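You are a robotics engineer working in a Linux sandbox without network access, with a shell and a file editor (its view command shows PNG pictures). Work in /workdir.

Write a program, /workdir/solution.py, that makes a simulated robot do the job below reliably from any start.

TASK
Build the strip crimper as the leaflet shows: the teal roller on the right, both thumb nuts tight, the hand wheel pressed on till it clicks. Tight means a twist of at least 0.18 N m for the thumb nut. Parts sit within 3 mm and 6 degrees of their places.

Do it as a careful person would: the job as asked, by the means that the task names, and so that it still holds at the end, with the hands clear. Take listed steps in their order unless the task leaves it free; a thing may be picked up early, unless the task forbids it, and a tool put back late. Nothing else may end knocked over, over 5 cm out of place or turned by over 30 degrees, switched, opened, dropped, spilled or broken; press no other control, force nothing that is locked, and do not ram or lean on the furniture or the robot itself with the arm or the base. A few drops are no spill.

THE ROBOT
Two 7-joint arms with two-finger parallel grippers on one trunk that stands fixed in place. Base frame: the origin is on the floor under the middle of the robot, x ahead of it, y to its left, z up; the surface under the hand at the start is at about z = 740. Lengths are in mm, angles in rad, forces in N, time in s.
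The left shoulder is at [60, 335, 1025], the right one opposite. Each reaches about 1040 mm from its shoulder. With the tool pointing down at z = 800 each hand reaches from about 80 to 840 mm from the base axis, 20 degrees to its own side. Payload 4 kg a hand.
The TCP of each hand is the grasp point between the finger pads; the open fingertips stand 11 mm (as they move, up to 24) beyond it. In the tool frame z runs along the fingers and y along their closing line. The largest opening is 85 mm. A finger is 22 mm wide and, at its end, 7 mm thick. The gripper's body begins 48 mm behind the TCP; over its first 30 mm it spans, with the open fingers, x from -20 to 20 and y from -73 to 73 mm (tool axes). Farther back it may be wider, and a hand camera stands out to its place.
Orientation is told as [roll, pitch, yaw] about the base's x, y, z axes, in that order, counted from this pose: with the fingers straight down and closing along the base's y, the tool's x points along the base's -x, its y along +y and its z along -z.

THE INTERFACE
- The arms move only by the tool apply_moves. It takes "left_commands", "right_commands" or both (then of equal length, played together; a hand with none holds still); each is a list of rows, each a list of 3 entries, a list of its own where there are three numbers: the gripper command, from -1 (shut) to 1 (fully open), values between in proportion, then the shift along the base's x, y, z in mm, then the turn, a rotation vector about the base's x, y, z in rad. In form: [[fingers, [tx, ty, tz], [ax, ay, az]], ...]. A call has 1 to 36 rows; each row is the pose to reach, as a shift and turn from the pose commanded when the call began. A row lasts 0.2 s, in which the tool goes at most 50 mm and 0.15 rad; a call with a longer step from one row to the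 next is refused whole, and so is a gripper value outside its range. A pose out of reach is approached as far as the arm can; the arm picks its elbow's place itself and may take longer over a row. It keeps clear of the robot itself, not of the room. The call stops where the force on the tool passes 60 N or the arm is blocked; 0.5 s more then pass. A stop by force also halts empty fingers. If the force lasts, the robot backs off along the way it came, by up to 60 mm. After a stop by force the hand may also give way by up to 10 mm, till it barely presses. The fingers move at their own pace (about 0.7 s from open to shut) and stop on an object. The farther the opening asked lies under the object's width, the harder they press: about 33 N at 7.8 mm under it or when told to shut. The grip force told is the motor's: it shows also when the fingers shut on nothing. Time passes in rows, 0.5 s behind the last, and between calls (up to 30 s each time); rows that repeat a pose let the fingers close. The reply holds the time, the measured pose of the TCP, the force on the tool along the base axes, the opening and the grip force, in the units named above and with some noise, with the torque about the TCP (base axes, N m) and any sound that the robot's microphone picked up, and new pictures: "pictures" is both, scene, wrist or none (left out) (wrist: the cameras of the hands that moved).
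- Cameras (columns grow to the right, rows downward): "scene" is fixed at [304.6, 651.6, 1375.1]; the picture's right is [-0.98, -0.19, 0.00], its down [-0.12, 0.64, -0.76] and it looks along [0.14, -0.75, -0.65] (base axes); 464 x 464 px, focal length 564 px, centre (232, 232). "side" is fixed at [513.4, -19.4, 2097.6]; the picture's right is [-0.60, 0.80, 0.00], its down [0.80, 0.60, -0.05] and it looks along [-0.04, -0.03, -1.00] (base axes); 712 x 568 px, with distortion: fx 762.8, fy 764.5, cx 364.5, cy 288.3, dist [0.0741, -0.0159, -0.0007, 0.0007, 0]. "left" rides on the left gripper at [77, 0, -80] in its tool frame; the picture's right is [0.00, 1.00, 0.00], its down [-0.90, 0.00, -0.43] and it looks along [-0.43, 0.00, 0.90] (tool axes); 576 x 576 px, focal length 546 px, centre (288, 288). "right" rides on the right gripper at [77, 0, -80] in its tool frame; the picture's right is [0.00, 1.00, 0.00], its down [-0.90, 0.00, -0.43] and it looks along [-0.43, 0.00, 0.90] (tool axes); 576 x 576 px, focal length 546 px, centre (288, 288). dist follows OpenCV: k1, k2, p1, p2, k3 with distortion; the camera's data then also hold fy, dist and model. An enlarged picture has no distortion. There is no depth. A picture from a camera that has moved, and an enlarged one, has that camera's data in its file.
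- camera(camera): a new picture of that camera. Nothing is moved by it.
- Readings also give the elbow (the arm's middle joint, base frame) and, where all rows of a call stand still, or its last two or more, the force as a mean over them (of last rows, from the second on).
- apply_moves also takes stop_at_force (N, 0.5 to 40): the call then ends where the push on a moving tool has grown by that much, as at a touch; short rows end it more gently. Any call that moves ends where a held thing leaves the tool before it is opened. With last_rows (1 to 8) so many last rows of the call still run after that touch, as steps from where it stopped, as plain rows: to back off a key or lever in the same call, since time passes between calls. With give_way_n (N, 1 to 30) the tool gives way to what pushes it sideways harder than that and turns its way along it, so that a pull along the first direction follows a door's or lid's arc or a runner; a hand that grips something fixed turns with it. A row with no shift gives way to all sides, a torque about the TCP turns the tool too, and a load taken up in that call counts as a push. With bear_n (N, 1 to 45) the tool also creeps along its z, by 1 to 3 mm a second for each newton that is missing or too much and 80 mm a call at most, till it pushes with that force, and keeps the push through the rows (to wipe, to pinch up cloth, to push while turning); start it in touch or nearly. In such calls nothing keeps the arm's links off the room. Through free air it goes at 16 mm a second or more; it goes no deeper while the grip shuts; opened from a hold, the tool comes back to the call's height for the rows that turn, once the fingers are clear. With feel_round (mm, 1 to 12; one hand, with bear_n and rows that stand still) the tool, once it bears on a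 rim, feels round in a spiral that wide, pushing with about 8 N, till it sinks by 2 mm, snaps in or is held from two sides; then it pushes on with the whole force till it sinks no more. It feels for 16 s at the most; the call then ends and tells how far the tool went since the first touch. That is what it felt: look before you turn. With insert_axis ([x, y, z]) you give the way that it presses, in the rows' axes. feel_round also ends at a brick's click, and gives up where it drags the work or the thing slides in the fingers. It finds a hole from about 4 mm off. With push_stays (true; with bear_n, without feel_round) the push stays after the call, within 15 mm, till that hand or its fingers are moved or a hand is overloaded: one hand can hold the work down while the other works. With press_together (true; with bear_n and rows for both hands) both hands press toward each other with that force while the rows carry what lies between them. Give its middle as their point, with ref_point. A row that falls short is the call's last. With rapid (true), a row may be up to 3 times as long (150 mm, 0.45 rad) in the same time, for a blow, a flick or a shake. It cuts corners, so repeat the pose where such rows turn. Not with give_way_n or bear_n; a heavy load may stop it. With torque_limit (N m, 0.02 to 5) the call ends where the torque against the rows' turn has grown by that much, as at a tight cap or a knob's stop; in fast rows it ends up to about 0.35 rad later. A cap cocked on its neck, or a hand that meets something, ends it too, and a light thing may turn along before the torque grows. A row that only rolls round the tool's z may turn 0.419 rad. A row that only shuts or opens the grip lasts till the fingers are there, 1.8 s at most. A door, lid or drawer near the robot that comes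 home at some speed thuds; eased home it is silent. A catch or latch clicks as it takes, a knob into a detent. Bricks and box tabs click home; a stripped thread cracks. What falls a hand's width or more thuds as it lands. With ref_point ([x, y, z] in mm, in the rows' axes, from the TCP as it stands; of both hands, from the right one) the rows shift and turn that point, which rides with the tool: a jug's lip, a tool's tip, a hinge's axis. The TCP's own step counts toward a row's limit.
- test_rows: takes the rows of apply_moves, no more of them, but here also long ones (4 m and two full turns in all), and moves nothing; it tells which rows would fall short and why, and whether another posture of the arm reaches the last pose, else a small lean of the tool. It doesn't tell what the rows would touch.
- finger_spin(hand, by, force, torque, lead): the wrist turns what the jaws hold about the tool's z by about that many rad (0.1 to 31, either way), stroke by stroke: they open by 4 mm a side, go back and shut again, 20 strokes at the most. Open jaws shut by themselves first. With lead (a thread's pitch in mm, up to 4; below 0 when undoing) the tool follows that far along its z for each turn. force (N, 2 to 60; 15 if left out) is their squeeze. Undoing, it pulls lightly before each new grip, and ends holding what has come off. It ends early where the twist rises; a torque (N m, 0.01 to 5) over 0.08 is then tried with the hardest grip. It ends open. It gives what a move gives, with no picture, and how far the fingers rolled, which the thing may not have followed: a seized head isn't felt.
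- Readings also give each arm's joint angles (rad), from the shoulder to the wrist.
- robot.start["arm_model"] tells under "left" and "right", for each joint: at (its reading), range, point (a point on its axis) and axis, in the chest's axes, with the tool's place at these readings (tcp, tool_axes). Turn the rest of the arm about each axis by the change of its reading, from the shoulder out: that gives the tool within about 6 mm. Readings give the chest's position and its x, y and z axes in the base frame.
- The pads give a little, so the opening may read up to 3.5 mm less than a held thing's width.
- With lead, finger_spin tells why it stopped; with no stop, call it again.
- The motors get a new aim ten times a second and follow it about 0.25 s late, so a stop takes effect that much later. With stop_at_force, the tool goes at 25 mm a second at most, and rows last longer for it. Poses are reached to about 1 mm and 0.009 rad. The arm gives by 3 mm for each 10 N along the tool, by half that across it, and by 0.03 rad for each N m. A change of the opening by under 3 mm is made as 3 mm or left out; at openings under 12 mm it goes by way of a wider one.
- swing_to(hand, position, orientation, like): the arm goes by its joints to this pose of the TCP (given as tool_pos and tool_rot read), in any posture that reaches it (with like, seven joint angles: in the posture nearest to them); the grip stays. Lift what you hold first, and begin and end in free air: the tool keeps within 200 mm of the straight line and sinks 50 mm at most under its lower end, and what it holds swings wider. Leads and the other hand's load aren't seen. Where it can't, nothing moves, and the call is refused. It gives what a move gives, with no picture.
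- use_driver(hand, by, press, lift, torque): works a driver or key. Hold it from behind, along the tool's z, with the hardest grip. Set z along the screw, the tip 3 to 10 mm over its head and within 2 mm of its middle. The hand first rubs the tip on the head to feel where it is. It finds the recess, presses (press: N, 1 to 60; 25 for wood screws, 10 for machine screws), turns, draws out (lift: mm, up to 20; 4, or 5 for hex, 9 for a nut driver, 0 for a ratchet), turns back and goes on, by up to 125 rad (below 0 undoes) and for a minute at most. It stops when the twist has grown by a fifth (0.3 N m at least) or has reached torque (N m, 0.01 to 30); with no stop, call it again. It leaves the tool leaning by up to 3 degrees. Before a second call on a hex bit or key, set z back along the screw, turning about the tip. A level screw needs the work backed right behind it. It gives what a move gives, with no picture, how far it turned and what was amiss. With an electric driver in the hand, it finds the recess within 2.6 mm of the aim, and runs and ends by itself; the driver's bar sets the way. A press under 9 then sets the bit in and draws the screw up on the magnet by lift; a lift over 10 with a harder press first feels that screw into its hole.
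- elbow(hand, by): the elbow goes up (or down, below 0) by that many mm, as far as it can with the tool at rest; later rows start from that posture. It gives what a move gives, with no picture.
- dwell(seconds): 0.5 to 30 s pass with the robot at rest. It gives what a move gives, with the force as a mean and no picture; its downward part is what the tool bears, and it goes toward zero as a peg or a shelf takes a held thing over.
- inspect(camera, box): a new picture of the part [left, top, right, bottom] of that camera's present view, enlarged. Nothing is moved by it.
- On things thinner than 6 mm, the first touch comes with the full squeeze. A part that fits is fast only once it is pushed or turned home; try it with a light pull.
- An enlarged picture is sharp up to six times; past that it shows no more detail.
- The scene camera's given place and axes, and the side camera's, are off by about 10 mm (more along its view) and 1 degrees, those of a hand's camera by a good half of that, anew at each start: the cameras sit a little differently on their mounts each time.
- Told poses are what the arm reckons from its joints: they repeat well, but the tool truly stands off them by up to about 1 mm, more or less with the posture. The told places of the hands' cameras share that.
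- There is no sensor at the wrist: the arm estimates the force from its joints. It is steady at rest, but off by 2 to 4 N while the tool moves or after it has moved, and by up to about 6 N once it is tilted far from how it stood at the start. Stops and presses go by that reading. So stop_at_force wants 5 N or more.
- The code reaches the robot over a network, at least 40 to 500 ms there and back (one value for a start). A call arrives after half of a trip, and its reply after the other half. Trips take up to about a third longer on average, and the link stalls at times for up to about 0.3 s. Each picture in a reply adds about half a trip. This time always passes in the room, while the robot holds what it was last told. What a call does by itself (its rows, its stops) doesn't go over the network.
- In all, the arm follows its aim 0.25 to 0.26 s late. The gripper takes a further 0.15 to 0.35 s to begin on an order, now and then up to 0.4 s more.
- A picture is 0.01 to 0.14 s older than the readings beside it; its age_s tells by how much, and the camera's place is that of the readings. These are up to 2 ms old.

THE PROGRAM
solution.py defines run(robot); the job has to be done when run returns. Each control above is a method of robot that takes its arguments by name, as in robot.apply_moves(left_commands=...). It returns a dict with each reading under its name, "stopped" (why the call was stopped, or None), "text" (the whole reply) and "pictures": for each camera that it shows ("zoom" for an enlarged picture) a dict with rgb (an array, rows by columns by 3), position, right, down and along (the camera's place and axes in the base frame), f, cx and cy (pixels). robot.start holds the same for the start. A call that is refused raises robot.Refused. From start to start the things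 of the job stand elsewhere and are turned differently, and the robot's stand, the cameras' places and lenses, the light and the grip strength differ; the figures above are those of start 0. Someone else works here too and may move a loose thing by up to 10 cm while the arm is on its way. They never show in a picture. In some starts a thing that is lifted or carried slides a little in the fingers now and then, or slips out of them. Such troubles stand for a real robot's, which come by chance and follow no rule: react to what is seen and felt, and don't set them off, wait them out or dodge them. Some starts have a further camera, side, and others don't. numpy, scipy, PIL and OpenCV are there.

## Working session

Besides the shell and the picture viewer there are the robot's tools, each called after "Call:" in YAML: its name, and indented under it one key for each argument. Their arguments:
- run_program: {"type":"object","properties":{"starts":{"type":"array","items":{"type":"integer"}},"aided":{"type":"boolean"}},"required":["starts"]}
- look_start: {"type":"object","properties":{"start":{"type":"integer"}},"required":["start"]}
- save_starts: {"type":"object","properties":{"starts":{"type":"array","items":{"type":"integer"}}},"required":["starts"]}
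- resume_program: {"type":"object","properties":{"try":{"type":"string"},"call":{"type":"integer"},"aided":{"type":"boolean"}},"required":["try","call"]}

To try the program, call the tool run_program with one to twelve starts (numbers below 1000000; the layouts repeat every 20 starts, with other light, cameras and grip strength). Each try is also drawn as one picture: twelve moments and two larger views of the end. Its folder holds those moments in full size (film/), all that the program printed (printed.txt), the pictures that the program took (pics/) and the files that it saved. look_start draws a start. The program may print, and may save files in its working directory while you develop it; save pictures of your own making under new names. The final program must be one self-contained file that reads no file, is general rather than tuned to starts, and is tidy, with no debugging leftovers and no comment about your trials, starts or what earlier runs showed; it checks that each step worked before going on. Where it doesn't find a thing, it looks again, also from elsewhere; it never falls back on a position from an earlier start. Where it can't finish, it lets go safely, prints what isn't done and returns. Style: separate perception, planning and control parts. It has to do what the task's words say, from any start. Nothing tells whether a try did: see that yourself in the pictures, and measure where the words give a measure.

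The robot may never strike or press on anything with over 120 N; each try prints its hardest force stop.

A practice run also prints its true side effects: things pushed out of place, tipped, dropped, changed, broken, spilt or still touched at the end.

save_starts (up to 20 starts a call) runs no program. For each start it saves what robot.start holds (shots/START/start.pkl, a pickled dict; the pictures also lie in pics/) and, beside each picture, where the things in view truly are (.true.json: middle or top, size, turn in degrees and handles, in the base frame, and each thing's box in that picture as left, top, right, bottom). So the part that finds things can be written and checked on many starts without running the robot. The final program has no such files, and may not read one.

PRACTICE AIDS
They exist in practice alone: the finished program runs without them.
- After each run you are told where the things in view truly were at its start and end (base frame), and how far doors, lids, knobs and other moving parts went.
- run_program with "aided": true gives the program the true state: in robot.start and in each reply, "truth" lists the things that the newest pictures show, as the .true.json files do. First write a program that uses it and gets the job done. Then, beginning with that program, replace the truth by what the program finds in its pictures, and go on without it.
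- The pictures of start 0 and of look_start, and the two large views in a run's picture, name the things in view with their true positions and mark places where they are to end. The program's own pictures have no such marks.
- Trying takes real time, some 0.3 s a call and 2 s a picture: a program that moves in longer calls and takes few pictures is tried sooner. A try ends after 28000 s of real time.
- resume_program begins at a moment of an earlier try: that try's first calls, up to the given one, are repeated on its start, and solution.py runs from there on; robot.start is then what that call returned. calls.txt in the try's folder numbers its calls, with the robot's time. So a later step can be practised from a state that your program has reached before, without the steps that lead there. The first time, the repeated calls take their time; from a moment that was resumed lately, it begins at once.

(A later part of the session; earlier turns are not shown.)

View /workdir/dev/m.png

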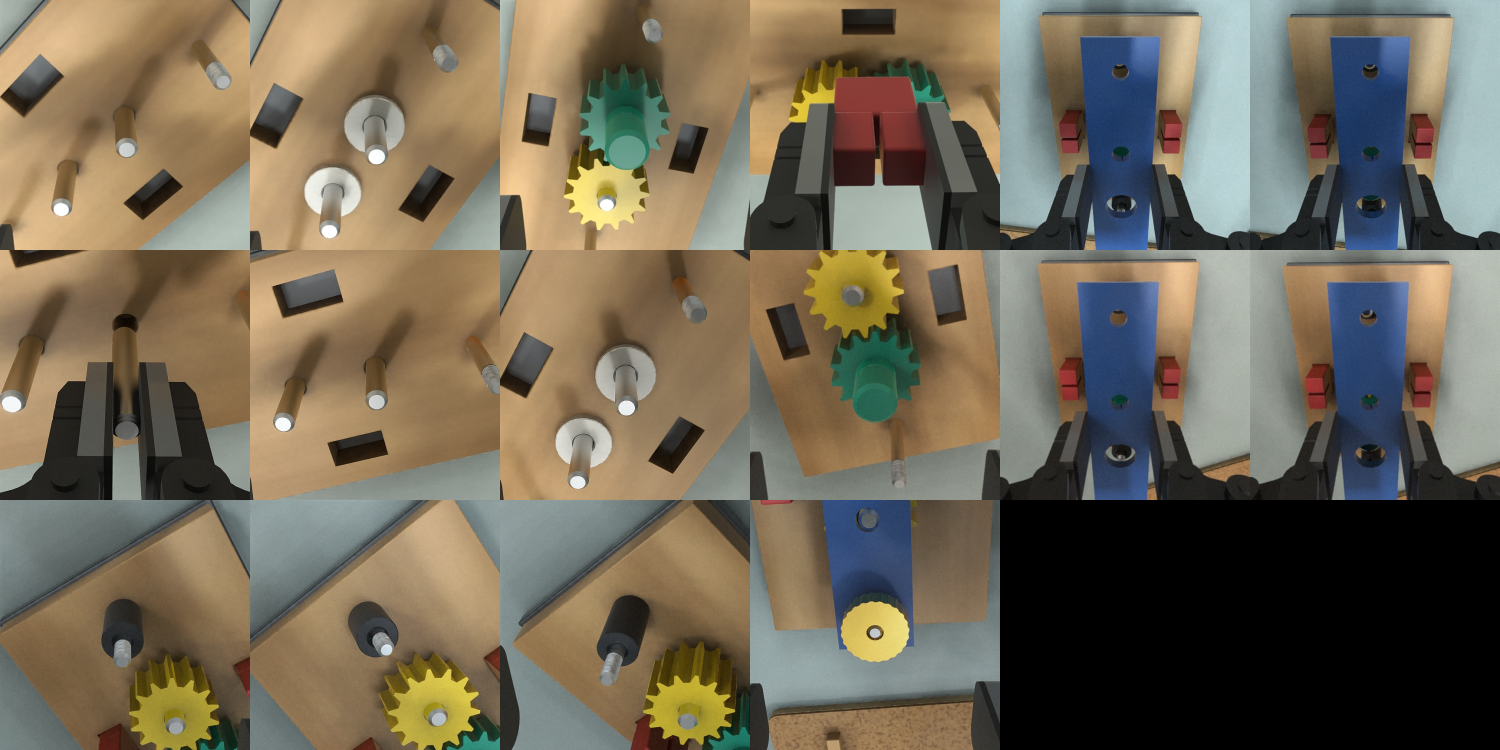

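Call:
run_program:
  starts: [5053,7120,7141,7162,7183,7204,7225,7246,7267,7288,7309,7330]

```text
start 5053: the program ran to its end; ended at 1511 s after 869 calls; force stops 0; side effects: crimper guide1 on the floor; picture: runs/040_start5053/film.png
truly, at the start (base frame, mm): crimper base middle [482.0, -46.0, 775.0], turned -101.0 degrees; axle pin middle [574.0, 231.0, 772.0], turned -92.0 degrees; thick washer middle [570.0, 138.0, 758.0], turned -92.0 degrees; spacer middle [684.0, -365.0, 753.0], turned 94.0 degrees; slotted strip guide middle [433.0, 227.0, 767.0], turned -92.0 degrees; axle pin middle [572.0, 186.0, 772.0], turned -92.0 degrees; thick washer middle [569.0, 100.0, 758.0], turned -92.0 degrees; spacer middle [495.0, -315.0, 761.0], turned -90.0 degrees; slotted strip guide middle [356.0, 154.0, 746.0], turned -95.0 degrees; short fluted roller middle [461.0, 357.0, 751.0], turned -48.0 degrees; necked fluted roller middle [523.0, 117.0, 771.0], turned 176.0 degrees; top plate middle [565.0, -330.0, 762.0], turned -90.0 degrees; thumb nut middle [382.0, -283.0, 750.0], turned 145.0 degrees; thumb nut middle [430.0, -324.0, 754.0], turned -90.0 degrees; hand wheel middle [455.0, -388.0, 759.0], turned -90.0 degrees; board of rollers middle [501.0, 174.0, 751.0], turned -92.0 degrees
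truly, at the end (base frame, mm): crimper base middle [482.0, -46.0, 775.0], turned -101.0 degrees; axle pin middle [479.0, -63.0, 773.0], turned -134.0 degrees; thick washer middle [485.0, -29.0, 766.0], turned 150.0 degrees; spacer middle [684.0, -365.0, 753.0], turned 94.0 degrees; slotted strip guide middle [517.0, -53.0, 768.0], turned -101.0 degrees; axle pin middle [486.0, -29.0, 773.0], turned -120.0 degrees; thick washer middle [479.0, -63.0, 766.0], turned -134.0 degrees; spacer middle [495.0, -315.0, 761.0], turned -90.0 degrees; slotted strip guide middle [272.0, 545.0, 12.0], turned -52.0 degrees; short fluted roller middle [485.0, -29.0, 779.0], turned -127.0 degrees; necked fluted roller middle [479.0, -62.0, 791.0], turned 117.0 degrees; top plate middle [565.0, -330.0, 762.0], turned -90.0 degrees; thumb nut middle [382.0, -283.0, 750.0], turned 145.0 degrees; thumb nut middle [430.0, -324.0, 754.0], turned -90.0 degrees; hand wheel middle [455.0, -388.0, 759.0], turned -90.0 degrees; board of frame parts middle [500.0, -330.0, 750.0], turned -90.0 degrees
teal roller: the teal roller is no longer where it was
near strip guide: the guide is not where it was set down
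near strip guide: no guide was found
near strip guide: no guide was found
near strip guide: no guide was found
near strip guide: no guide was found
near strip guide: no guide was found
near strip guide: no guide was found
near strip guide: no guide was found
near strip guide: no guide was found
near strip guide: no guide was found
near strip guide: no guide was found
near strip guide: no guide was found
Not done: near strip guide, left spacer, right spacer, top plate, left thumb nut, right thumb nut, hand wheel

start 7120: the program ran to its end; ended at 1687 s after 786 calls; force stops 0; side effects: none; picture: runs/040_start7120/film.png
truly, at the start (base frame, mm): crimper base middle [446.0, 4.0, 775.0], turned -102.0 degrees; axle pin middle [515.0, 289.0, 772.0], turned -94.0 degrees; thick washer middle [508.0, 196.0, 758.0], turned -94.0 degrees; spacer middle [599.0, -300.0, 753.0], turned 151.0 degrees; slotted strip guide middle [375.0, 289.0, 767.0], turned -94.0 degrees; axle pin middle [512.0, 244.0, 772.0], turned -94.0 degrees; thick washer middle [506.0, 158.0, 758.0], turned -94.0 degrees; spacer middle [445.0, -265.0, 761.0], turned -90.0 degrees; slotted strip guide middle [580.0, 161.0, 746.0], turned -69.0 degrees; short fluted roller middle [565.0, 265.0, 756.0], turned -71.0 degrees; necked fluted roller middle [414.0, 154.0, 771.0], turned -12.0 degrees; top plate middle [515.0, -280.0, 762.0], turned -90.0 degrees; thumb nut middle [303.0, -181.0, 746.0], turned -80.0 degrees; thumb nut middle [297.0, -350.0, 746.0], turned 167.0 degrees; hand wheel middle [405.0, -338.0, 759.0], turned -90.0 degrees; board of frame parts middle [450.0, -280.0, 750.0], turned -90.0 degrees
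truly, at the end (base frame, mm): crimper base middle [446.0, 4.0, 775.0], turned -102.0 degrees; axle pin middle [442.0, -12.0, 773.0], turned -151.0 degrees; thick washer middle [442.0, -13.0, 766.0], turned -79.0 degrees; spacer middle [458.0, 61.0, 777.0], turned -161.0 degrees; slotted strip guide middle [481.0, -3.0, 768.0], turned -101.0 degrees; axle pin middle [449.0, 21.0, 773.0], turned -120.0 degrees; thick washer middle [450.0, 21.0, 766.0], turned -62.0 degrees; spacer middle [434.0, -53.0, 777.0], turned -58.0 degrees; slotted strip guide middle [410.0, 11.0, 768.0], turned 78.0 degrees; short fluted roller middle [449.0, 21.0, 779.0], turned -153.0 degrees; necked fluted roller middle [442.0, -12.0, 791.0], turned -12.0 degrees; top plate middle [446.0, 5.0, 793.0], turned -102.0 degrees; thumb nut middle [458.0, 61.0, 802.0], turned -83.0 degrees; thumb nut middle [434.0, -53.0, 802.0], turned -179.0 degrees; hand wheel middle [442.0, -12.0, 816.0], turned -51.0 degrees; board of frame parts middle [450.0, -280.0, 750.0], turned -90.0 degrees
near strip guide: the guide is no longer where it was
near strip guide: the left arm was stopped: stopped in row 10 (left hand): the held thing left the tool; the commanded pose is now the measured one
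near strip guide: the left arm fell short
left thumb nut: the fingers met something beside the left thumb nut
The crimper is built.

start 7141: the program ran to its end; ended at 1501 s after 669 calls; force stops 0; side effects: none; picture: runs/040_start7141/film.png
truly, at the start (base frame, mm): crimper base middle [385.0, 16.0, 775.0], turned -122.0 degrees; axle pin middle [470.0, 340.0, 772.0], turned -90.0 degrees; thick washer middle [470.0, 246.0, 758.0], turned -90.0 degrees; spacer middle [604.0, -264.0, 753.0], turned -10.0 degrees; slotted strip guide middle [330.0, 330.0, 767.0], turned -90.0 degrees; axle pin middle [470.0, 295.0, 772.0], turned -90.0 degrees; thick washer middle [470.0, 208.0, 758.0], turned -90.0 degrees; spacer middle [395.0, -215.0, 761.0], turned -90.0 degrees; slotted strip guide middle [242.0, -28.0, 759.0], turned 170.0 degrees; short fluted roller middle [584.0, 362.0, 751.0], turned 58.0 degrees; necked fluted roller middle [412.0, 212.0, 771.0], turned -47.0 degrees; top plate middle [465.0, -230.0, 762.0], turned -90.0 degrees; thumb nut middle [242.0, -87.0, 746.0], turned 129.0 degrees; thumb nut middle [233.0, -159.0, 746.0], turned 172.0 degrees; hand wheel middle [355.0, -288.0, 759.0], turned -90.0 degrees; board of frame parts middle [400.0, -230.0, 750.0], turned -90.0 degrees
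truly, at the end (base frame, mm): crimper base middle [384.0, 17.0, 775.0], turned -121.0 degrees; axle pin middle [393.0, 32.0, 773.0], turned -136.0 degrees; thick washer middle [393.0, 32.0, 766.0], turned -75.0 degrees; spacer middle [414.0, 67.0, 777.0], turned 51.0 degrees; slotted strip guide middle [353.0, 36.0, 768.0], turned -121.0 degrees; axle pin middle [375.0, 2.0, 773.0], turned -121.0 degrees; thick washer middle [376.0, 2.0, 766.0], turned -171.0 degrees; spacer middle [355.0, -33.0, 777.0], turned -46.0 degrees; slotted strip guide middle [415.0, -1.0, 768.0], turned -120.0 degrees; short fluted roller middle [393.0, 32.0, 779.0], turned -42.0 degrees; necked fluted roller middle [375.0, 3.0, 791.0], turned -143.0 degrees; top plate middle [384.0, 17.0, 793.0], turned -120.0 degrees; thumb nut middle [414.0, 67.0, 802.0], turned 90.0 degrees; thumb nut middle [354.0, -33.0, 802.0], turned 160.0 degrees; hand wheel middle [375.0, 3.0, 816.0], turned -71.0 degrees; board of rollers middle [400.0, 280.0, 751.0], turned -90.0 degrees
left thumb nut: the base is no longer where it was
right thumb nut: the left arm was stopped: stopped in row 6 (left hand): the held thing left the tool; the commanded pose is now the measured one
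The crimper is built.

start 7162: the program ran to its end; ended at 1368 s after 567 calls; force stops 0; side effects: none; picture: runs/040_start7162/film.png
truly, at the start (base frame, mm): crimper base middle [435.0, -127.0, 775.0], turned -69.0 degrees; axle pin middle [508.0, 184.0, 772.0], turned -96.0 degrees; thick washer middle [498.0, 90.0, 758.0], turned -96.0 degrees; spacer middle [378.0, -508.0, 753.0], turned -100.0 degrees; slotted strip guide middle [368.0, 189.0, 767.0], turned -96.0 degrees; axle pin middle [504.0, 139.0, 772.0], turned -96.0 degrees; thick washer middle [494.0, 53.0, 758.0], turned -96.0 degrees; spacer middle [445.0, -365.0, 761.0], turned -90.0 degrees; slotted strip guide middle [601.0, 89.0, 759.0], turned -84.0 degrees; short fluted roller middle [454.0, 210.0, 759.0], turned -157.0 degrees; necked fluted roller middle [385.0, 58.0, 771.0], turned 177.0 degrees; top plate middle [515.0, -380.0, 762.0], turned -90.0 degrees; thumb nut middle [273.0, -220.0, 746.0], turned 144.0 degrees; thumb nut middle [380.0, -374.0, 754.0], turned -90.0 degrees; hand wheel middle [308.0, -376.0, 751.0], turned -179.0 degrees; board of frame parts middle [450.0, -380.0, 750.0], turned -90.0 degrees
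truly, at the end (base frame, mm): crimper base middle [435.0, -127.0, 775.0], turned -69.0 degrees; axle pin middle [429.0, -111.0, 773.0], turned -136.0 degrees; thick washer middle [442.0, -143.0, 766.0], turned -62.0 degrees; spacer middle [456.0, -181.0, 777.0], turned -109.0 degrees; slotted strip guide middle [469.0, -113.0, 768.0], turned -69.0 degrees; axle pin middle [442.0, -143.0, 773.0], turned -121.0 degrees; thick washer middle [429.0, -110.0, 766.0], turned -62.0 degrees; spacer middle [413.0, -73.0, 777.0], turned -9.0 degrees; slotted strip guide middle [402.0, -140.0, 768.0], turned -69.0 degrees; short fluted roller middle [429.0, -111.0, 779.0], turned 163.0 degrees; necked fluted roller middle [442.0, -142.0, 791.0], turned 145.0 degrees; top plate middle [435.0, -126.0, 793.0], turned -69.0 degrees; thumb nut middle [414.0, -73.0, 802.0], turned 138.0 degrees; thumb nut middle [456.0, -181.0, 802.0], turned -94.0 degrees; hand wheel middle [442.0, -142.0, 816.0], turned -139.0 degrees; board of frame parts middle [450.0, -380.0, 750.0], turned -90.0 degrees
The crimper is built.

start 7183: the program ran to its end; ended at 1537 s after 620 calls; force stops 0; side effects: none; picture: runs/040_start7183/film.png
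truly, at the start (base frame, mm): crimper base middle [486.0, -63.0, 775.0], turned -94.0 degrees; axle pin middle [502.0, 247.0, 772.0], turned -100.0 degrees; thick washer middle [485.0, 155.0, 758.0], turned -100.0 degrees; spacer middle [323.0, -326.0, 748.0], turned -82.0 degrees; slotted strip guide middle [362.0, 262.0, 767.0], turned -100.0 degrees; axle pin middle [494.0, 203.0, 772.0], turned -100.0 degrees; thick washer middle [479.0, 117.0, 758.0], turned -100.0 degrees; spacer middle [445.0, -303.0, 761.0], turned -83.0 degrees; slotted strip guide middle [597.0, 278.0, 759.0], turned 46.0 degrees; short fluted roller middle [403.0, 275.0, 759.0], turned 171.0 degrees; necked fluted roller middle [408.0, 112.0, 771.0], turned 20.0 degrees; top plate middle [517.0, -310.0, 762.0], turned -83.0 degrees; thumb nut middle [296.0, -153.0, 746.0], turned 172.0 degrees; thumb nut middle [290.0, -369.0, 746.0], turned -170.0 degrees; hand wheel middle [414.0, -381.0, 759.0], turned -83.0 degrees; board of frame parts middle [452.0, -318.0, 750.0], turned -83.0 degrees
truly, at the end (base frame, mm): crimper base middle [486.0, -63.0, 775.0], turned -94.0 degrees; axle pin middle [485.0, -80.0, 773.0], turned -134.0 degrees; thick washer middle [485.0, -80.0, 766.0], turned -74.0 degrees; spacer middle [482.0, -121.0, 777.0], turned -168.0 degrees; slotted strip guide middle [450.0, -61.0, 768.0], turned 86.0 degrees; axle pin middle [487.0, -46.0, 773.0], turned -120.0 degrees; thick washer middle [487.0, -46.0, 766.0], turned -60.0 degrees; spacer middle [490.0, -6.0, 777.0], turned -11.0 degrees; slotted strip guide middle [522.0, -66.0, 768.0], turned 86.0 degrees; short fluted roller middle [487.0, -46.0, 779.0], turned 111.0 degrees; necked fluted roller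 middle [485.0, -80.0, 791.0], turned 47.0 degrees; top plate middle [486.0, -63.0, 793.0], turned -94.0 degrees; thumb nut middle [490.0, -5.0, 802.0], turned 172.0 degrees; thumb nut middle [481.0, -121.0, 802.0], turned -140.0 degrees; hand wheel middle [485.0, -80.0, 816.0], turned -44.0 degrees; board of frame parts middle [452.0, -318.0, 750.0], turned -83.0 degrees
The crimper is built.

start 7204: the program ran to its end; ended at 1451 s after 651 calls; force stops 0; side effects: none; picture: runs/040_start7204/film.png
truly, at the start (base frame, mm): crimper base middle [477.0, 15.0, 775.0], turned -96.0 degrees; axle pin middle [518.0, 353.0, 772.0], turned -77.0 degrees; thick washer middle [538.0, 261.0, 758.0], turned -77.0 degrees; spacer middle [617.0, -237.0, 753.0], turned -112.0 degrees; slotted strip guide middle [383.0, 313.0, 767.0], turned -77.0 degrees; axle pin middle [527.0, 309.0, 772.0], turned -77.0 degrees; thick washer middle [546.0, 224.0, 758.0], turned -77.0 degrees; spacer middle [445.0, -215.0, 761.0], turned -90.0 degrees; slotted strip guide middle [401.0, 364.0, 767.0], turned 23.0 degrees; short fluted roller middle [571.0, 354.0, 756.0], turned 52.0 degrees; necked fluted roller middle [499.0, 214.0, 771.0], turned -73.0 degrees; top plate middle [515.0, -230.0, 762.0], turned -90.0 degrees; thumb nut middle [333.0, -195.0, 751.0], turned 172.0 degrees; thumb nut middle [293.0, -210.0, 746.0], turned -80.0 degrees; hand wheel middle [405.0, -288.0, 759.0], turned -90.0 degrees; board of rollers middle [462.0, 279.0, 751.0], turned -77.0 degrees
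truly, at the end (base frame, mm): crimper base middle [476.0, 15.0, 775.0], turned -96.0 degrees; axle pin middle [475.0, -2.0, 773.0], turned -149.0 degrees; thick washer middle [479.0, 32.0, 766.0], turned -33.0 degrees; spacer middle [483.0, 72.0, 777.0], turned -75.0 degrees; slotted strip guide middle [512.0, 11.0, 768.0], turned -96.0 degrees; axle pin middle [479.0, 32.0, 773.0], turned -114.0 degrees; thick washer middle [475.0, -3.0, 766.0], turned -132.0 degrees; spacer middle [471.0, -43.0, 777.0], turned -36.0 degrees; slotted strip guide middle [441.0, 19.0, 768.0], turned 84.0 degrees; short fluted roller middle [479.0, 32.0, 779.0], turned -33.0 degrees; necked fluted roller middle [475.0, -2.0, 791.0], turned 27.0 degrees; top plate middle [477.0, 15.0, 793.0], turned -96.0 degrees; thumb nut middle [470.0, -43.0, 802.0], turned 97.0 degrees; thumb nut middle [483.0, 73.0, 802.0], turned -128.0 degrees; hand wheel middle [475.0, -2.0, 816.0], turned -46.0 degrees; board of rollers middle [462.0, 279.0, 751.0], turned -77.0 degrees
top plate: the top plate is not on its seat
The crimper is built.

start 7225: the program ran to its end; ended at 1559 s after 675 calls; force stops 0; side effects: none; picture: runs/040_start7225/film.png
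truly, at the start (base frame, mm): crimper base middle [390.0, -125.0, 775.0], turned -64.0 degrees; axle pin middle [450.0, 205.0, 772.0], turned -86.0 degrees; thick washer middle [456.0, 111.0, 758.0], turned -86.0 degrees; spacer middle [294.0, -383.0, 761.0], turned 121.0 degrees; slotted strip guide middle [311.0, 185.0, 767.0], turned -86.0 degrees; axle pin middle [453.0, 160.0, 772.0], turned -86.0 degrees; thick washer middle [459.0, 73.0, 758.0], turned -86.0 degrees; spacer middle [393.0, -364.0, 761.0], turned -90.0 degrees; slotted strip guide middle [538.0, 97.0, 759.0], turned -83.0 degrees; short fluted roller middle [270.0, 246.0, 755.0], turned 9.0 degrees; necked fluted roller middle [370.0, 57.0, 771.0], turned 102.0 degrees; top plate middle [463.0, -379.0, 762.0], turned -90.0 degrees; thumb nut middle [254.0, -246.0, 746.0], turned -68.0 degrees; thumb nut middle [236.0, -296.0, 746.0], turned 106.0 degrees; hand wheel middle [354.0, -437.0, 759.0], turned -90.0 degrees; board of rollers middle [384.0, 140.0, 751.0], turned -86.0 degrees
truly, at the end (base frame, mm): crimper base middle [391.0, -124.0, 775.0], turned -64.0 degrees; axle pin middle [398.0, -140.0, 773.0], turned -121.0 degrees; thick washer middle [398.0, -140.0, 766.0], turned -61.0 degrees; spacer middle [416.0, -176.0, 777.0], turned 102.0 degrees; slotted strip guide middle [358.0, -139.0, 768.0], turned -64.0 degrees; axle pin middle [383.0, -108.0, 773.0], turned -106.0 degrees; thick washer middle [383.0, -108.0, 766.0], turned -61.0 degrees; spacer middle [366.0, -72.0, 777.0], turned -5.0 degrees; slotted strip guide middle [423.0, -108.0, 768.0], turned -65.0 degrees; short fluted roller middle [383.0, -108.0, 779.0], turned -142.0 degrees; necked fluted roller middle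 [398.0, -140.0, 791.0], turned 153.0 degrees; top plate middle [391.0, -124.0, 793.0], turned -65.0 degrees; thumb nut middle [366.0, -72.0, 802.0], turned -79.0 degrees; thumb nut middle [416.0, -177.0, 802.0], turned 77.0 degrees; hand wheel middle [398.0, -140.0, 816.0], turned -55.0 degrees; board of frame parts middle [398.0, -379.0, 750.0], turned -90.0 degrees
top plate: the top plate is not on its seat
The crimper is built.

start 7246: the program ran to its end; ended at 1647 s after 589 calls; force stops 0; side effects: none; picture: runs/040_start7246/film.png
truly, at the start (base frame, mm): crimper base middle [485.0, -177.0, 775.0], turned -86.0 degrees; axle pin middle [525.0, 139.0, 772.0], turned -93.0 degrees; thick washer middle [519.0, 45.0, 758.0], turned -93.0 degrees; spacer middle [289.0, -273.0, 753.0], turned 174.0 degrees; slotted strip guide middle [384.0, 137.0, 767.0], turned -93.0 degrees; axle pin middle [522.0, 94.0, 772.0], turned -93.0 degrees; thick washer middle [517.0, 7.0, 758.0], turned -93.0 degrees; spacer middle [445.0, -415.0, 761.0], turned -90.0 degrees; slotted strip guide middle [292.0, 82.0, 759.0], turned -61.0 degrees; short fluted roller middle [499.0, 191.0, 756.0], turned 142.0 degrees; necked fluted roller middle [453.0, 1.0, 771.0], turned -66.0 degrees; top plate middle [515.0, -430.0, 762.0], turned -90.0 degrees; thumb nut middle [285.0, -320.0, 746.0], turned 17.0 degrees; thumb nut middle [314.0, -400.0, 746.0], turned 127.0 degrees; hand wheel middle [405.0, -488.0, 759.0], turned -90.0 degrees; board of frame parts middle [450.0, -430.0, 750.0], turned -90.0 degrees
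truly, at the end (base frame, mm): crimper base middle [485.0, -178.0, 775.0], turned -87.0 degrees; axle pin middle [486.0, -195.0, 773.0], turned -138.0 degrees; thick washer middle [484.0, -160.0, 766.0], turned -121.0 degrees; spacer middle [488.0, -235.0, 777.0], turned 101.0 degrees; slotted strip guide middle [449.0, -180.0, 768.0], turned -87.0 degrees; axle pin middle [484.0, -160.0, 773.0], turned -118.0 degrees; thick washer middle [486.0, -195.0, 766.0], turned -122.0 degrees; spacer middle [481.0, -120.0, 777.0], turned -12.0 degrees; slotted strip guide middle [521.0, -175.0, 768.0], turned -87.0 degrees; short fluted roller middle [484.0, -160.0, 779.0], turned -9.0 degrees; necked fluted roller middle [486.0, -195.0, 791.0], turned -26.0 degrees; top plate middle [485.0, -177.0, 793.0], turned -87.0 degrees; thumb nut middle [488.0, -236.0, 802.0], turned 29.0 degrees; thumb nut middle [481.0, -120.0, 802.0], turned 143.0 degrees; hand wheel middle [486.0, -195.0, 816.0], turned -36.0 degrees; board of frame parts middle [450.0, -430.0, 750.0], turned -90.0 degrees
The crimper is built.

start 7267: the program ran to its end; ended at 1568 s after 628 calls; force stops 0; side effects: none; picture: runs/040_start7267/film.png
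truly, at the start (base frame, mm): crimper base middle [568.0, -17.0, 775.0], turned -65.0 degrees; axle pin middle [620.0, 290.0, 772.0], turned -90.0 degrees; thick washer middle [620.0, 196.0, 758.0], turned -90.0 degrees; spacer middle [398.0, 99.0, 753.0], turned 34.0 degrees; slotted strip guide middle [480.0, 280.0, 767.0], turned -90.0 degrees; axle pin middle [620.0, 245.0, 772.0], turned -90.0 degrees; thick washer middle [620.0, 158.0, 758.0], turned -90.0 degrees; spacer middle [545.0, -265.0, 761.0], turned -90.0 degrees; slotted strip guide middle [406.0, 148.0, 759.0], turned -168.0 degrees; short fluted roller middle [673.0, 221.0, 756.0], turned -51.0 degrees; necked fluted roller middle [559.0, 193.0, 771.0], turned -143.0 degrees; top plate middle [615.0, -280.0, 762.0], turned -90.0 degrees; thumb nut middle [392.0, -239.0, 746.0], turned -159.0 degrees; thumb nut middle [432.0, -321.0, 750.0], turned 0.0 degrees; hand wheel middle [505.0, -338.0, 759.0], turned -90.0 degrees; board of frame parts middle [550.0, -280.0, 750.0], turned -90.0 degrees
truly, at the end (base frame, mm): crimper base middle [568.0, -18.0, 775.0], turned -65.0 degrees; axle pin middle [561.0, -2.0, 773.0], turned -141.0 degrees; thick washer middle [575.0, -34.0, 766.0], turned -35.0 degrees; spacer middle [592.0, -70.0, 777.0], turned 74.0 degrees; slotted strip guide middle [600.0, -3.0, 768.0], turned -65.0 degrees; axle pin middle [575.0, -34.0, 773.0], turned -125.0 degrees; thick washer middle [561.0, -2.0, 766.0], turned -49.0 degrees; spacer middle [544.0, 35.0, 777.0], turned -20.0 degrees; slotted strip guide middle [535.0, -33.0, 768.0], turned 115.0 degrees; short fluted roller middle [561.0, -2.0, 779.0], turned -117.0 degrees; necked fluted roller middle [575.0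, -33.0, 791.0], turned 176.0 degrees; top plate middle [567.0, -18.0, 793.0], turned -65.0 degrees; thumb nut middle [543.0, 35.0, 802.0], turned -161.0 degrees; thumb nut middle [592.0, -70.0, 802.0], turned 108.0 degrees; hand wheel middle [575.0, -33.0, 816.0], turned -55.0 degrees; board of frame parts middle [550.0, -280.0, 750.0], turned -90.0 degrees
top plate: the right arm was stopped: stopped in row 6 (right hand): the held thing left the tool; the commanded pose is now the measured one
The crimper is built.

start 7288: the program ran to its end; ended at 1675 s after 625 calls; force stops 0; side effects: none; picture: runs/040_start7288/film.png
truly, at the start (base frame, mm): crimper base middle [462.0, -10.0, 775.0], turned -68.0 degrees; axle pin middle [512.0, 288.0, 772.0], turned -90.0 degrees; thick washer middle [511.0, 194.0, 758.0], turned -90.0 degrees; spacer middle [576.0, -362.0, 748.0], turned -88.0 degrees; slotted strip guide middle [372.0, 279.0, 767.0], turned -90.0 degrees; axle pin middle [511.0, 243.0, 772.0], turned -90.0 degrees; thick washer middle [510.0, 156.0, 758.0], turned -90.0 degrees; spacer middle [445.0, -265.0, 761.0], turned -90.0 degrees; slotted strip guide middle [625.0, 218.0, 759.0], turned 59.0 degrees; short fluted roller middle [515.0, 386.0, 751.0], turned -64.0 degrees; necked fluted roller middle [435.0, 284.0, 771.0], turned -168.0 degrees; top plate middle [515.0, -280.0, 762.0], turned -90.0 degrees; thumb nut middle [287.0, -147.0, 746.0], turned -18.0 degrees; thumb nut middle [303.0, -201.0, 746.0], turned 71.0 degrees; hand wheel middle [302.0, -347.0, 751.0], turned -156.0 degrees; board of rollers middle [441.0, 229.0, 751.0], turned -90.0 degrees
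truly, at the end (base frame, mm): crimper base middle [462.0, -10.0, 775.0], turned -68.0 degrees; axle pin middle [469.0, -26.0, 773.0], turned -145.0 degrees; thick washer middle [469.0, -26.0, 766.0], turned -37.0 degrees; spacer middle [484.0, -64.0, 777.0], turned 129.0 degrees; slotted strip guide middle [496.0, 4.0, 768.0], turned -68.0 degrees; axle pin middle [455.0, 6.0, 773.0], turned -127.0 degrees; thick washer middle [455.0, 6.0, 766.0], turned -36.0 degrees; spacer middle [440.0, 44.0, 777.0], turned -23.0 degrees; slotted strip guide middle [429.0, -24.0, 768.0], turned 112.0 degrees; short fluted roller middle [455.0, 7.0, 779.0], turned -144.0 degrees; necked fluted roller middle [469.0, -25.0, 791.0], turned 146.0 degrees; top plate middle [462.0, -10.0, 793.0], turned -68.0 degrees; thumb nut middle [440.0, 44.0, 802.0], turned -26.0 degrees; thumb nut middle [484.0, -64.0, 802.0], turned 67.0 degrees; hand wheel middle [469.0, -25.0, 816.0], turned -138.0 degrees; board of frame parts middle [450.0, -280.0, 750.0], turned -90.0 degrees
The crimper is built.

start 7309: the program ran to its end; ended at 1622 s after 687 calls; force stops 0; side effects: none; picture: runs/040_start7309/film.png
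truly, at the start (base frame, mm): crimper base middle [557.0, -1.0, 775.0], turned -115.0 degrees; axle pin middle [597.0, 290.0, 772.0], turned -89.0 degrees; thick washer middle [600.0, 196.0, 758.0], turned -89.0 degrees; spacer middle [658.0, -368.0, 761.0], turned 145.0 degrees; slotted strip guide middle [458.0, 276.0, 767.0], turned -89.0 degrees; axle pin middle [598.0, 245.0, 772.0], turned -89.0 degrees; thick washer middle [601.0, 158.0, 758.0], turned -89.0 degrees; spacer middle [545.0, -265.0, 761.0], turned -90.0 degrees; slotted strip guide middle [743.0, 365.0, 759.0], turned 110.0 degrees; short fluted roller middle [582.0, 337.0, 757.0], turned 99.0 degrees; necked fluted roller middle [527.0, 180.0, 771.0], turned -89.0 degrees; top plate middle [615.0, -280.0, 762.0], turned -90.0 degrees; thumb nut middle [387.0, -166.0, 746.0], turned -118.0 degrees; thumb nut middle [480.0, -274.0, 754.0], turned -90.0 degrees; hand wheel middle [394.0, -306.0, 751.0], turned -101.0 degrees; board of frame parts middle [550.0, -280.0, 750.0], turned -90.0 degrees
truly, at the end (base frame, mm): crimper base middle [555.0, -1.0, 775.0], turned -115.0 degrees; axle pin middle [563.0, 15.0, 773.0], turned -129.0 degrees; thick washer middle [548.0, -16.0, 766.0], turned -83.0 degrees; spacer middle [581.0, 52.0, 777.0], turned -179.0 degrees; slotted strip guide middle [588.0, -16.0, 768.0], turned -116.0 degrees; axle pin middle [548.0, -16.0, 773.0], turned -160.0 degrees; thick washer middle [563.0, 15.0, 766.0], turned -71.0 degrees; spacer middle [531.0, -54.0, 777.0], turned -33.0 degrees; slotted strip guide middle [523.0, 15.0, 768.0], turned 65.0 degrees; short fluted roller middle [563.0, 15.0, 779.0], turned 116.0 degrees; necked fluted roller middle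 [548.0, -16.0, 791.0], turned -179.0 degrees; top plate middle [556.0, -1.0, 793.0], turned -116.0 degrees; thumb nut middle [580.0, 52.0, 802.0], turned -106.0 degrees; thumb nut middle [531.0, -53.0, 802.0], turned -108.0 degrees; hand wheel middle [548.0, -16.0, 816.0], turned -65.0 degrees; board of frame parts middle [550.0, -280.0, 750.0], turned -90.0 degrees
yellow roller: the left arm was stopped: stopped in row 13 (left hand): the held thing left the tool; the commanded pose is now the measured one
right spacer: the right arm was stopped: stopped in row 5 (right hand): the held thing left the tool; the commanded pose is now the measured one
The crimper is built.

start 7330: the program ran to its end; ended at 1589 s after 666 calls; force stops 0; side effects: none; picture: runs/040_start7330/film.png
truly, at the start (base frame, mm): crimper base middle [510.0, -100.0, 775.0], turned -94.0 degrees; axle pin middle [554.0, 225.0, 772.0], turned -89.0 degrees; thick washer middle [556.0, 131.0, 758.0], turned -89.0 degrees; spacer middle [345.0, -170.0, 753.0], turned 132.0 degrees; slotted strip guide middle [414.0, 212.0, 767.0], turned -89.0 degrees; axle pin middle [555.0, 180.0, 772.0], turned -89.0 degrees; thick washer middle [556.0, 93.0, 758.0], turned -89.0 degrees; spacer middle [498.0, -312.0, 761.0], turned -93.0 degrees; slotted strip guide middle [342.0, 288.0, 759.0], turned 28.0 degrees; short fluted roller middle [739.0, 224.0, 751.0], turned -6.0 degrees; necked fluted roller middle [508.0, 102.0, 771.0], turned -13.0 degrees; top plate middle [568.0, -330.0, 762.0], turned -93.0 degrees; thumb nut middle [390.0, -252.0, 751.0], turned -158.0 degrees; thumb nut middle [339.0, -367.0, 746.0], turned -25.0 degrees; hand wheel middle [455.0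, -383.0, 759.0], turned -93.0 degrees; board of frame parts middle [503.0, -327.0, 750.0], turned -93.0 degrees
truly, at the end (base frame, mm): crimper base middle [510.0, -100.0, 775.0], turned -94.0 degrees; axle pin middle [512.0, -82.0, 773.0], turned -123.0 degrees; thick washer middle [512.0, -82.0, 766.0], turned -49.0 degrees; spacer middle [514.0, -42.0, 777.0], turned 129.0 degrees; slotted strip guide middle [547.0, -102.0, 768.0], turned -93.0 degrees; axle pin middle [509.0, -117.0, 773.0], turned -124.0 degrees; thick washer middle [509.0, -117.0, 766.0], turned -124.0 degrees; spacer middle [506.0, -158.0, 777.0], turned -56.0 degrees; slotted strip guide middle [474.0, -97.0, 768.0], turned -94.0 degrees; short fluted roller middle [512.0, -82.0, 779.0], turned 35.0 degrees; necked fluted roller middle [509.0, -116.0, 791.0], turned -56.0 degrees; top plate middle [511.0, -100.0, 793.0], turned -94.0 degrees; thumb nut middle [506.0, -158.0, 802.0], turned 79.0 degrees; thumb nut middle [515.0, -42.0, 802.0], turned -27.0 degrees; hand wheel middle [509.0, -116.0, 816.0], turned -44.0 degrees; board of frame parts middle [503.0, -327.0, 750.0], turned -93.0 degrees
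right spacer: the spacer is no longer where it was
The crimper is built.
```

```bash
cd /workdir; ls runs/040_start5053; cat runs/040_start5053/printed.txt; wc -l runs/040_start5053/calls.txt; tail -60 runs/040_start5053/calls.txt | cut -c1-220; ls runs/040_start5053/pics | tail -30; wc -l src/*.py
```

```text
calls.txt
film
film.png
pics
printed.txt
solution.py
teal roller: the teal roller is no longer where it was
near strip guide: the guide is not where it was set down
near strip guide: no guide was found
near strip guide: no guide was found
near strip guide: no guide was found
near strip guide: no guide was found
near strip guide: no guide was found
near strip guide: no guide was found
near strip guide: no guide was found
near strip guide: no guide was found
near strip guide: no guide was found
near strip guide: no guide was found
near strip guide: no guide was found
Not done: near strip guide, left spacer, right spacer, top plate, left thumb nut, right thumb nut, hand wheel
869 runs/040_start5053/calls.txt
810 1417.4 s apply_moves
811 1419.2 s apply_moves
812 1421.8 s apply_moves
813 1423.3 s apply_moves
814 1423.6 s camera
815 1426.4 s apply_moves
816 1426.7 s camera
817 1429.1 s apply_moves
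818 1429.3 s camera
819 1431.5 s apply_moves
820 1431.8 s camera
821 1434.0 s apply_moves
822 1434.3 s camera
823 1436.4 s apply_moves
824 1436.7 s camera
825 1441.4 s apply_moves
826 1444.4 s apply_moves
827 1444.7 s inspect
828 1447.2 s apply_moves
829 1448.8 s apply_moves
830 1449.0 s inspect
831 1452.8 s apply_moves
832 1454.1 s apply_moves
833 1456.1 s apply_moves
834 1458.0 s apply_moves
835 1459.8 s apply_moves
836 1461.2 s apply_moves
837 1461.5 s camera
838 1463.6 s apply_moves
839 1463.8 s camera
840 1466.1 s apply_moves
841 1466.5 s camera
842 1468.6 s apply_moves
843 1468.8 s camera
844 1471.1 s apply_moves
845 1471.4 s camera
846 1473.5 s apply_moves
847 1473.8 s camera
848 1475.3 s apply_moves
849 1477.8 s apply_moves
850 1480.0 s apply_moves
851 1480.3 s camera
852 1483.2 s apply_moves
853 1483.5 s camera
854 1485.8 s apply_moves
855 1486.1 s camera
856 1488.2 s apply_moves
857 1488.5 s camera
858 1490.8 s apply_moves
859 1491.1 s camera
860 1493.2 s apply_moves
861 1493.5 s camera
862 1497.3 s apply_moves
863 1500.3 s apply_moves
864 1500.5 s inspect
865 1503.1 s apply_moves
866 1504.7 s apply_moves
867 1504.9 s inspect
868 1508.9 s apply_moves
869 1511.2 s apply_moves
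891_zoom.json
891_zoom.png
899_left.json
899_left.png
901_left.json
901_left.png
903_left.json
903_left.png
905_left.json
905_left.png
907_left.json
907_left.png
909_left.json
909_left.png
913_right.json
913_right.png
915_right.json
915_right.png
917_right.json
917_right.png
919_right.json
919_right.png
921_right.json
921_right.png
923_right.json
923_right.png
926_zoom.json
926_zoom.png
929_zoom.json
929_zoom.png
   185 src/a_geometry.py
   231 src/b_parts.py
   230 src/c_fitting.py
   170 src/d_survey.py
   288 src/e_finding.py
   103 src/f_arm.py
   383 src/g_planning.py
   209 src/h_hand.py
   209 src/i_rig.py
   115 src/j_handling.py
   229 src/k_job.py
  2352 total
```

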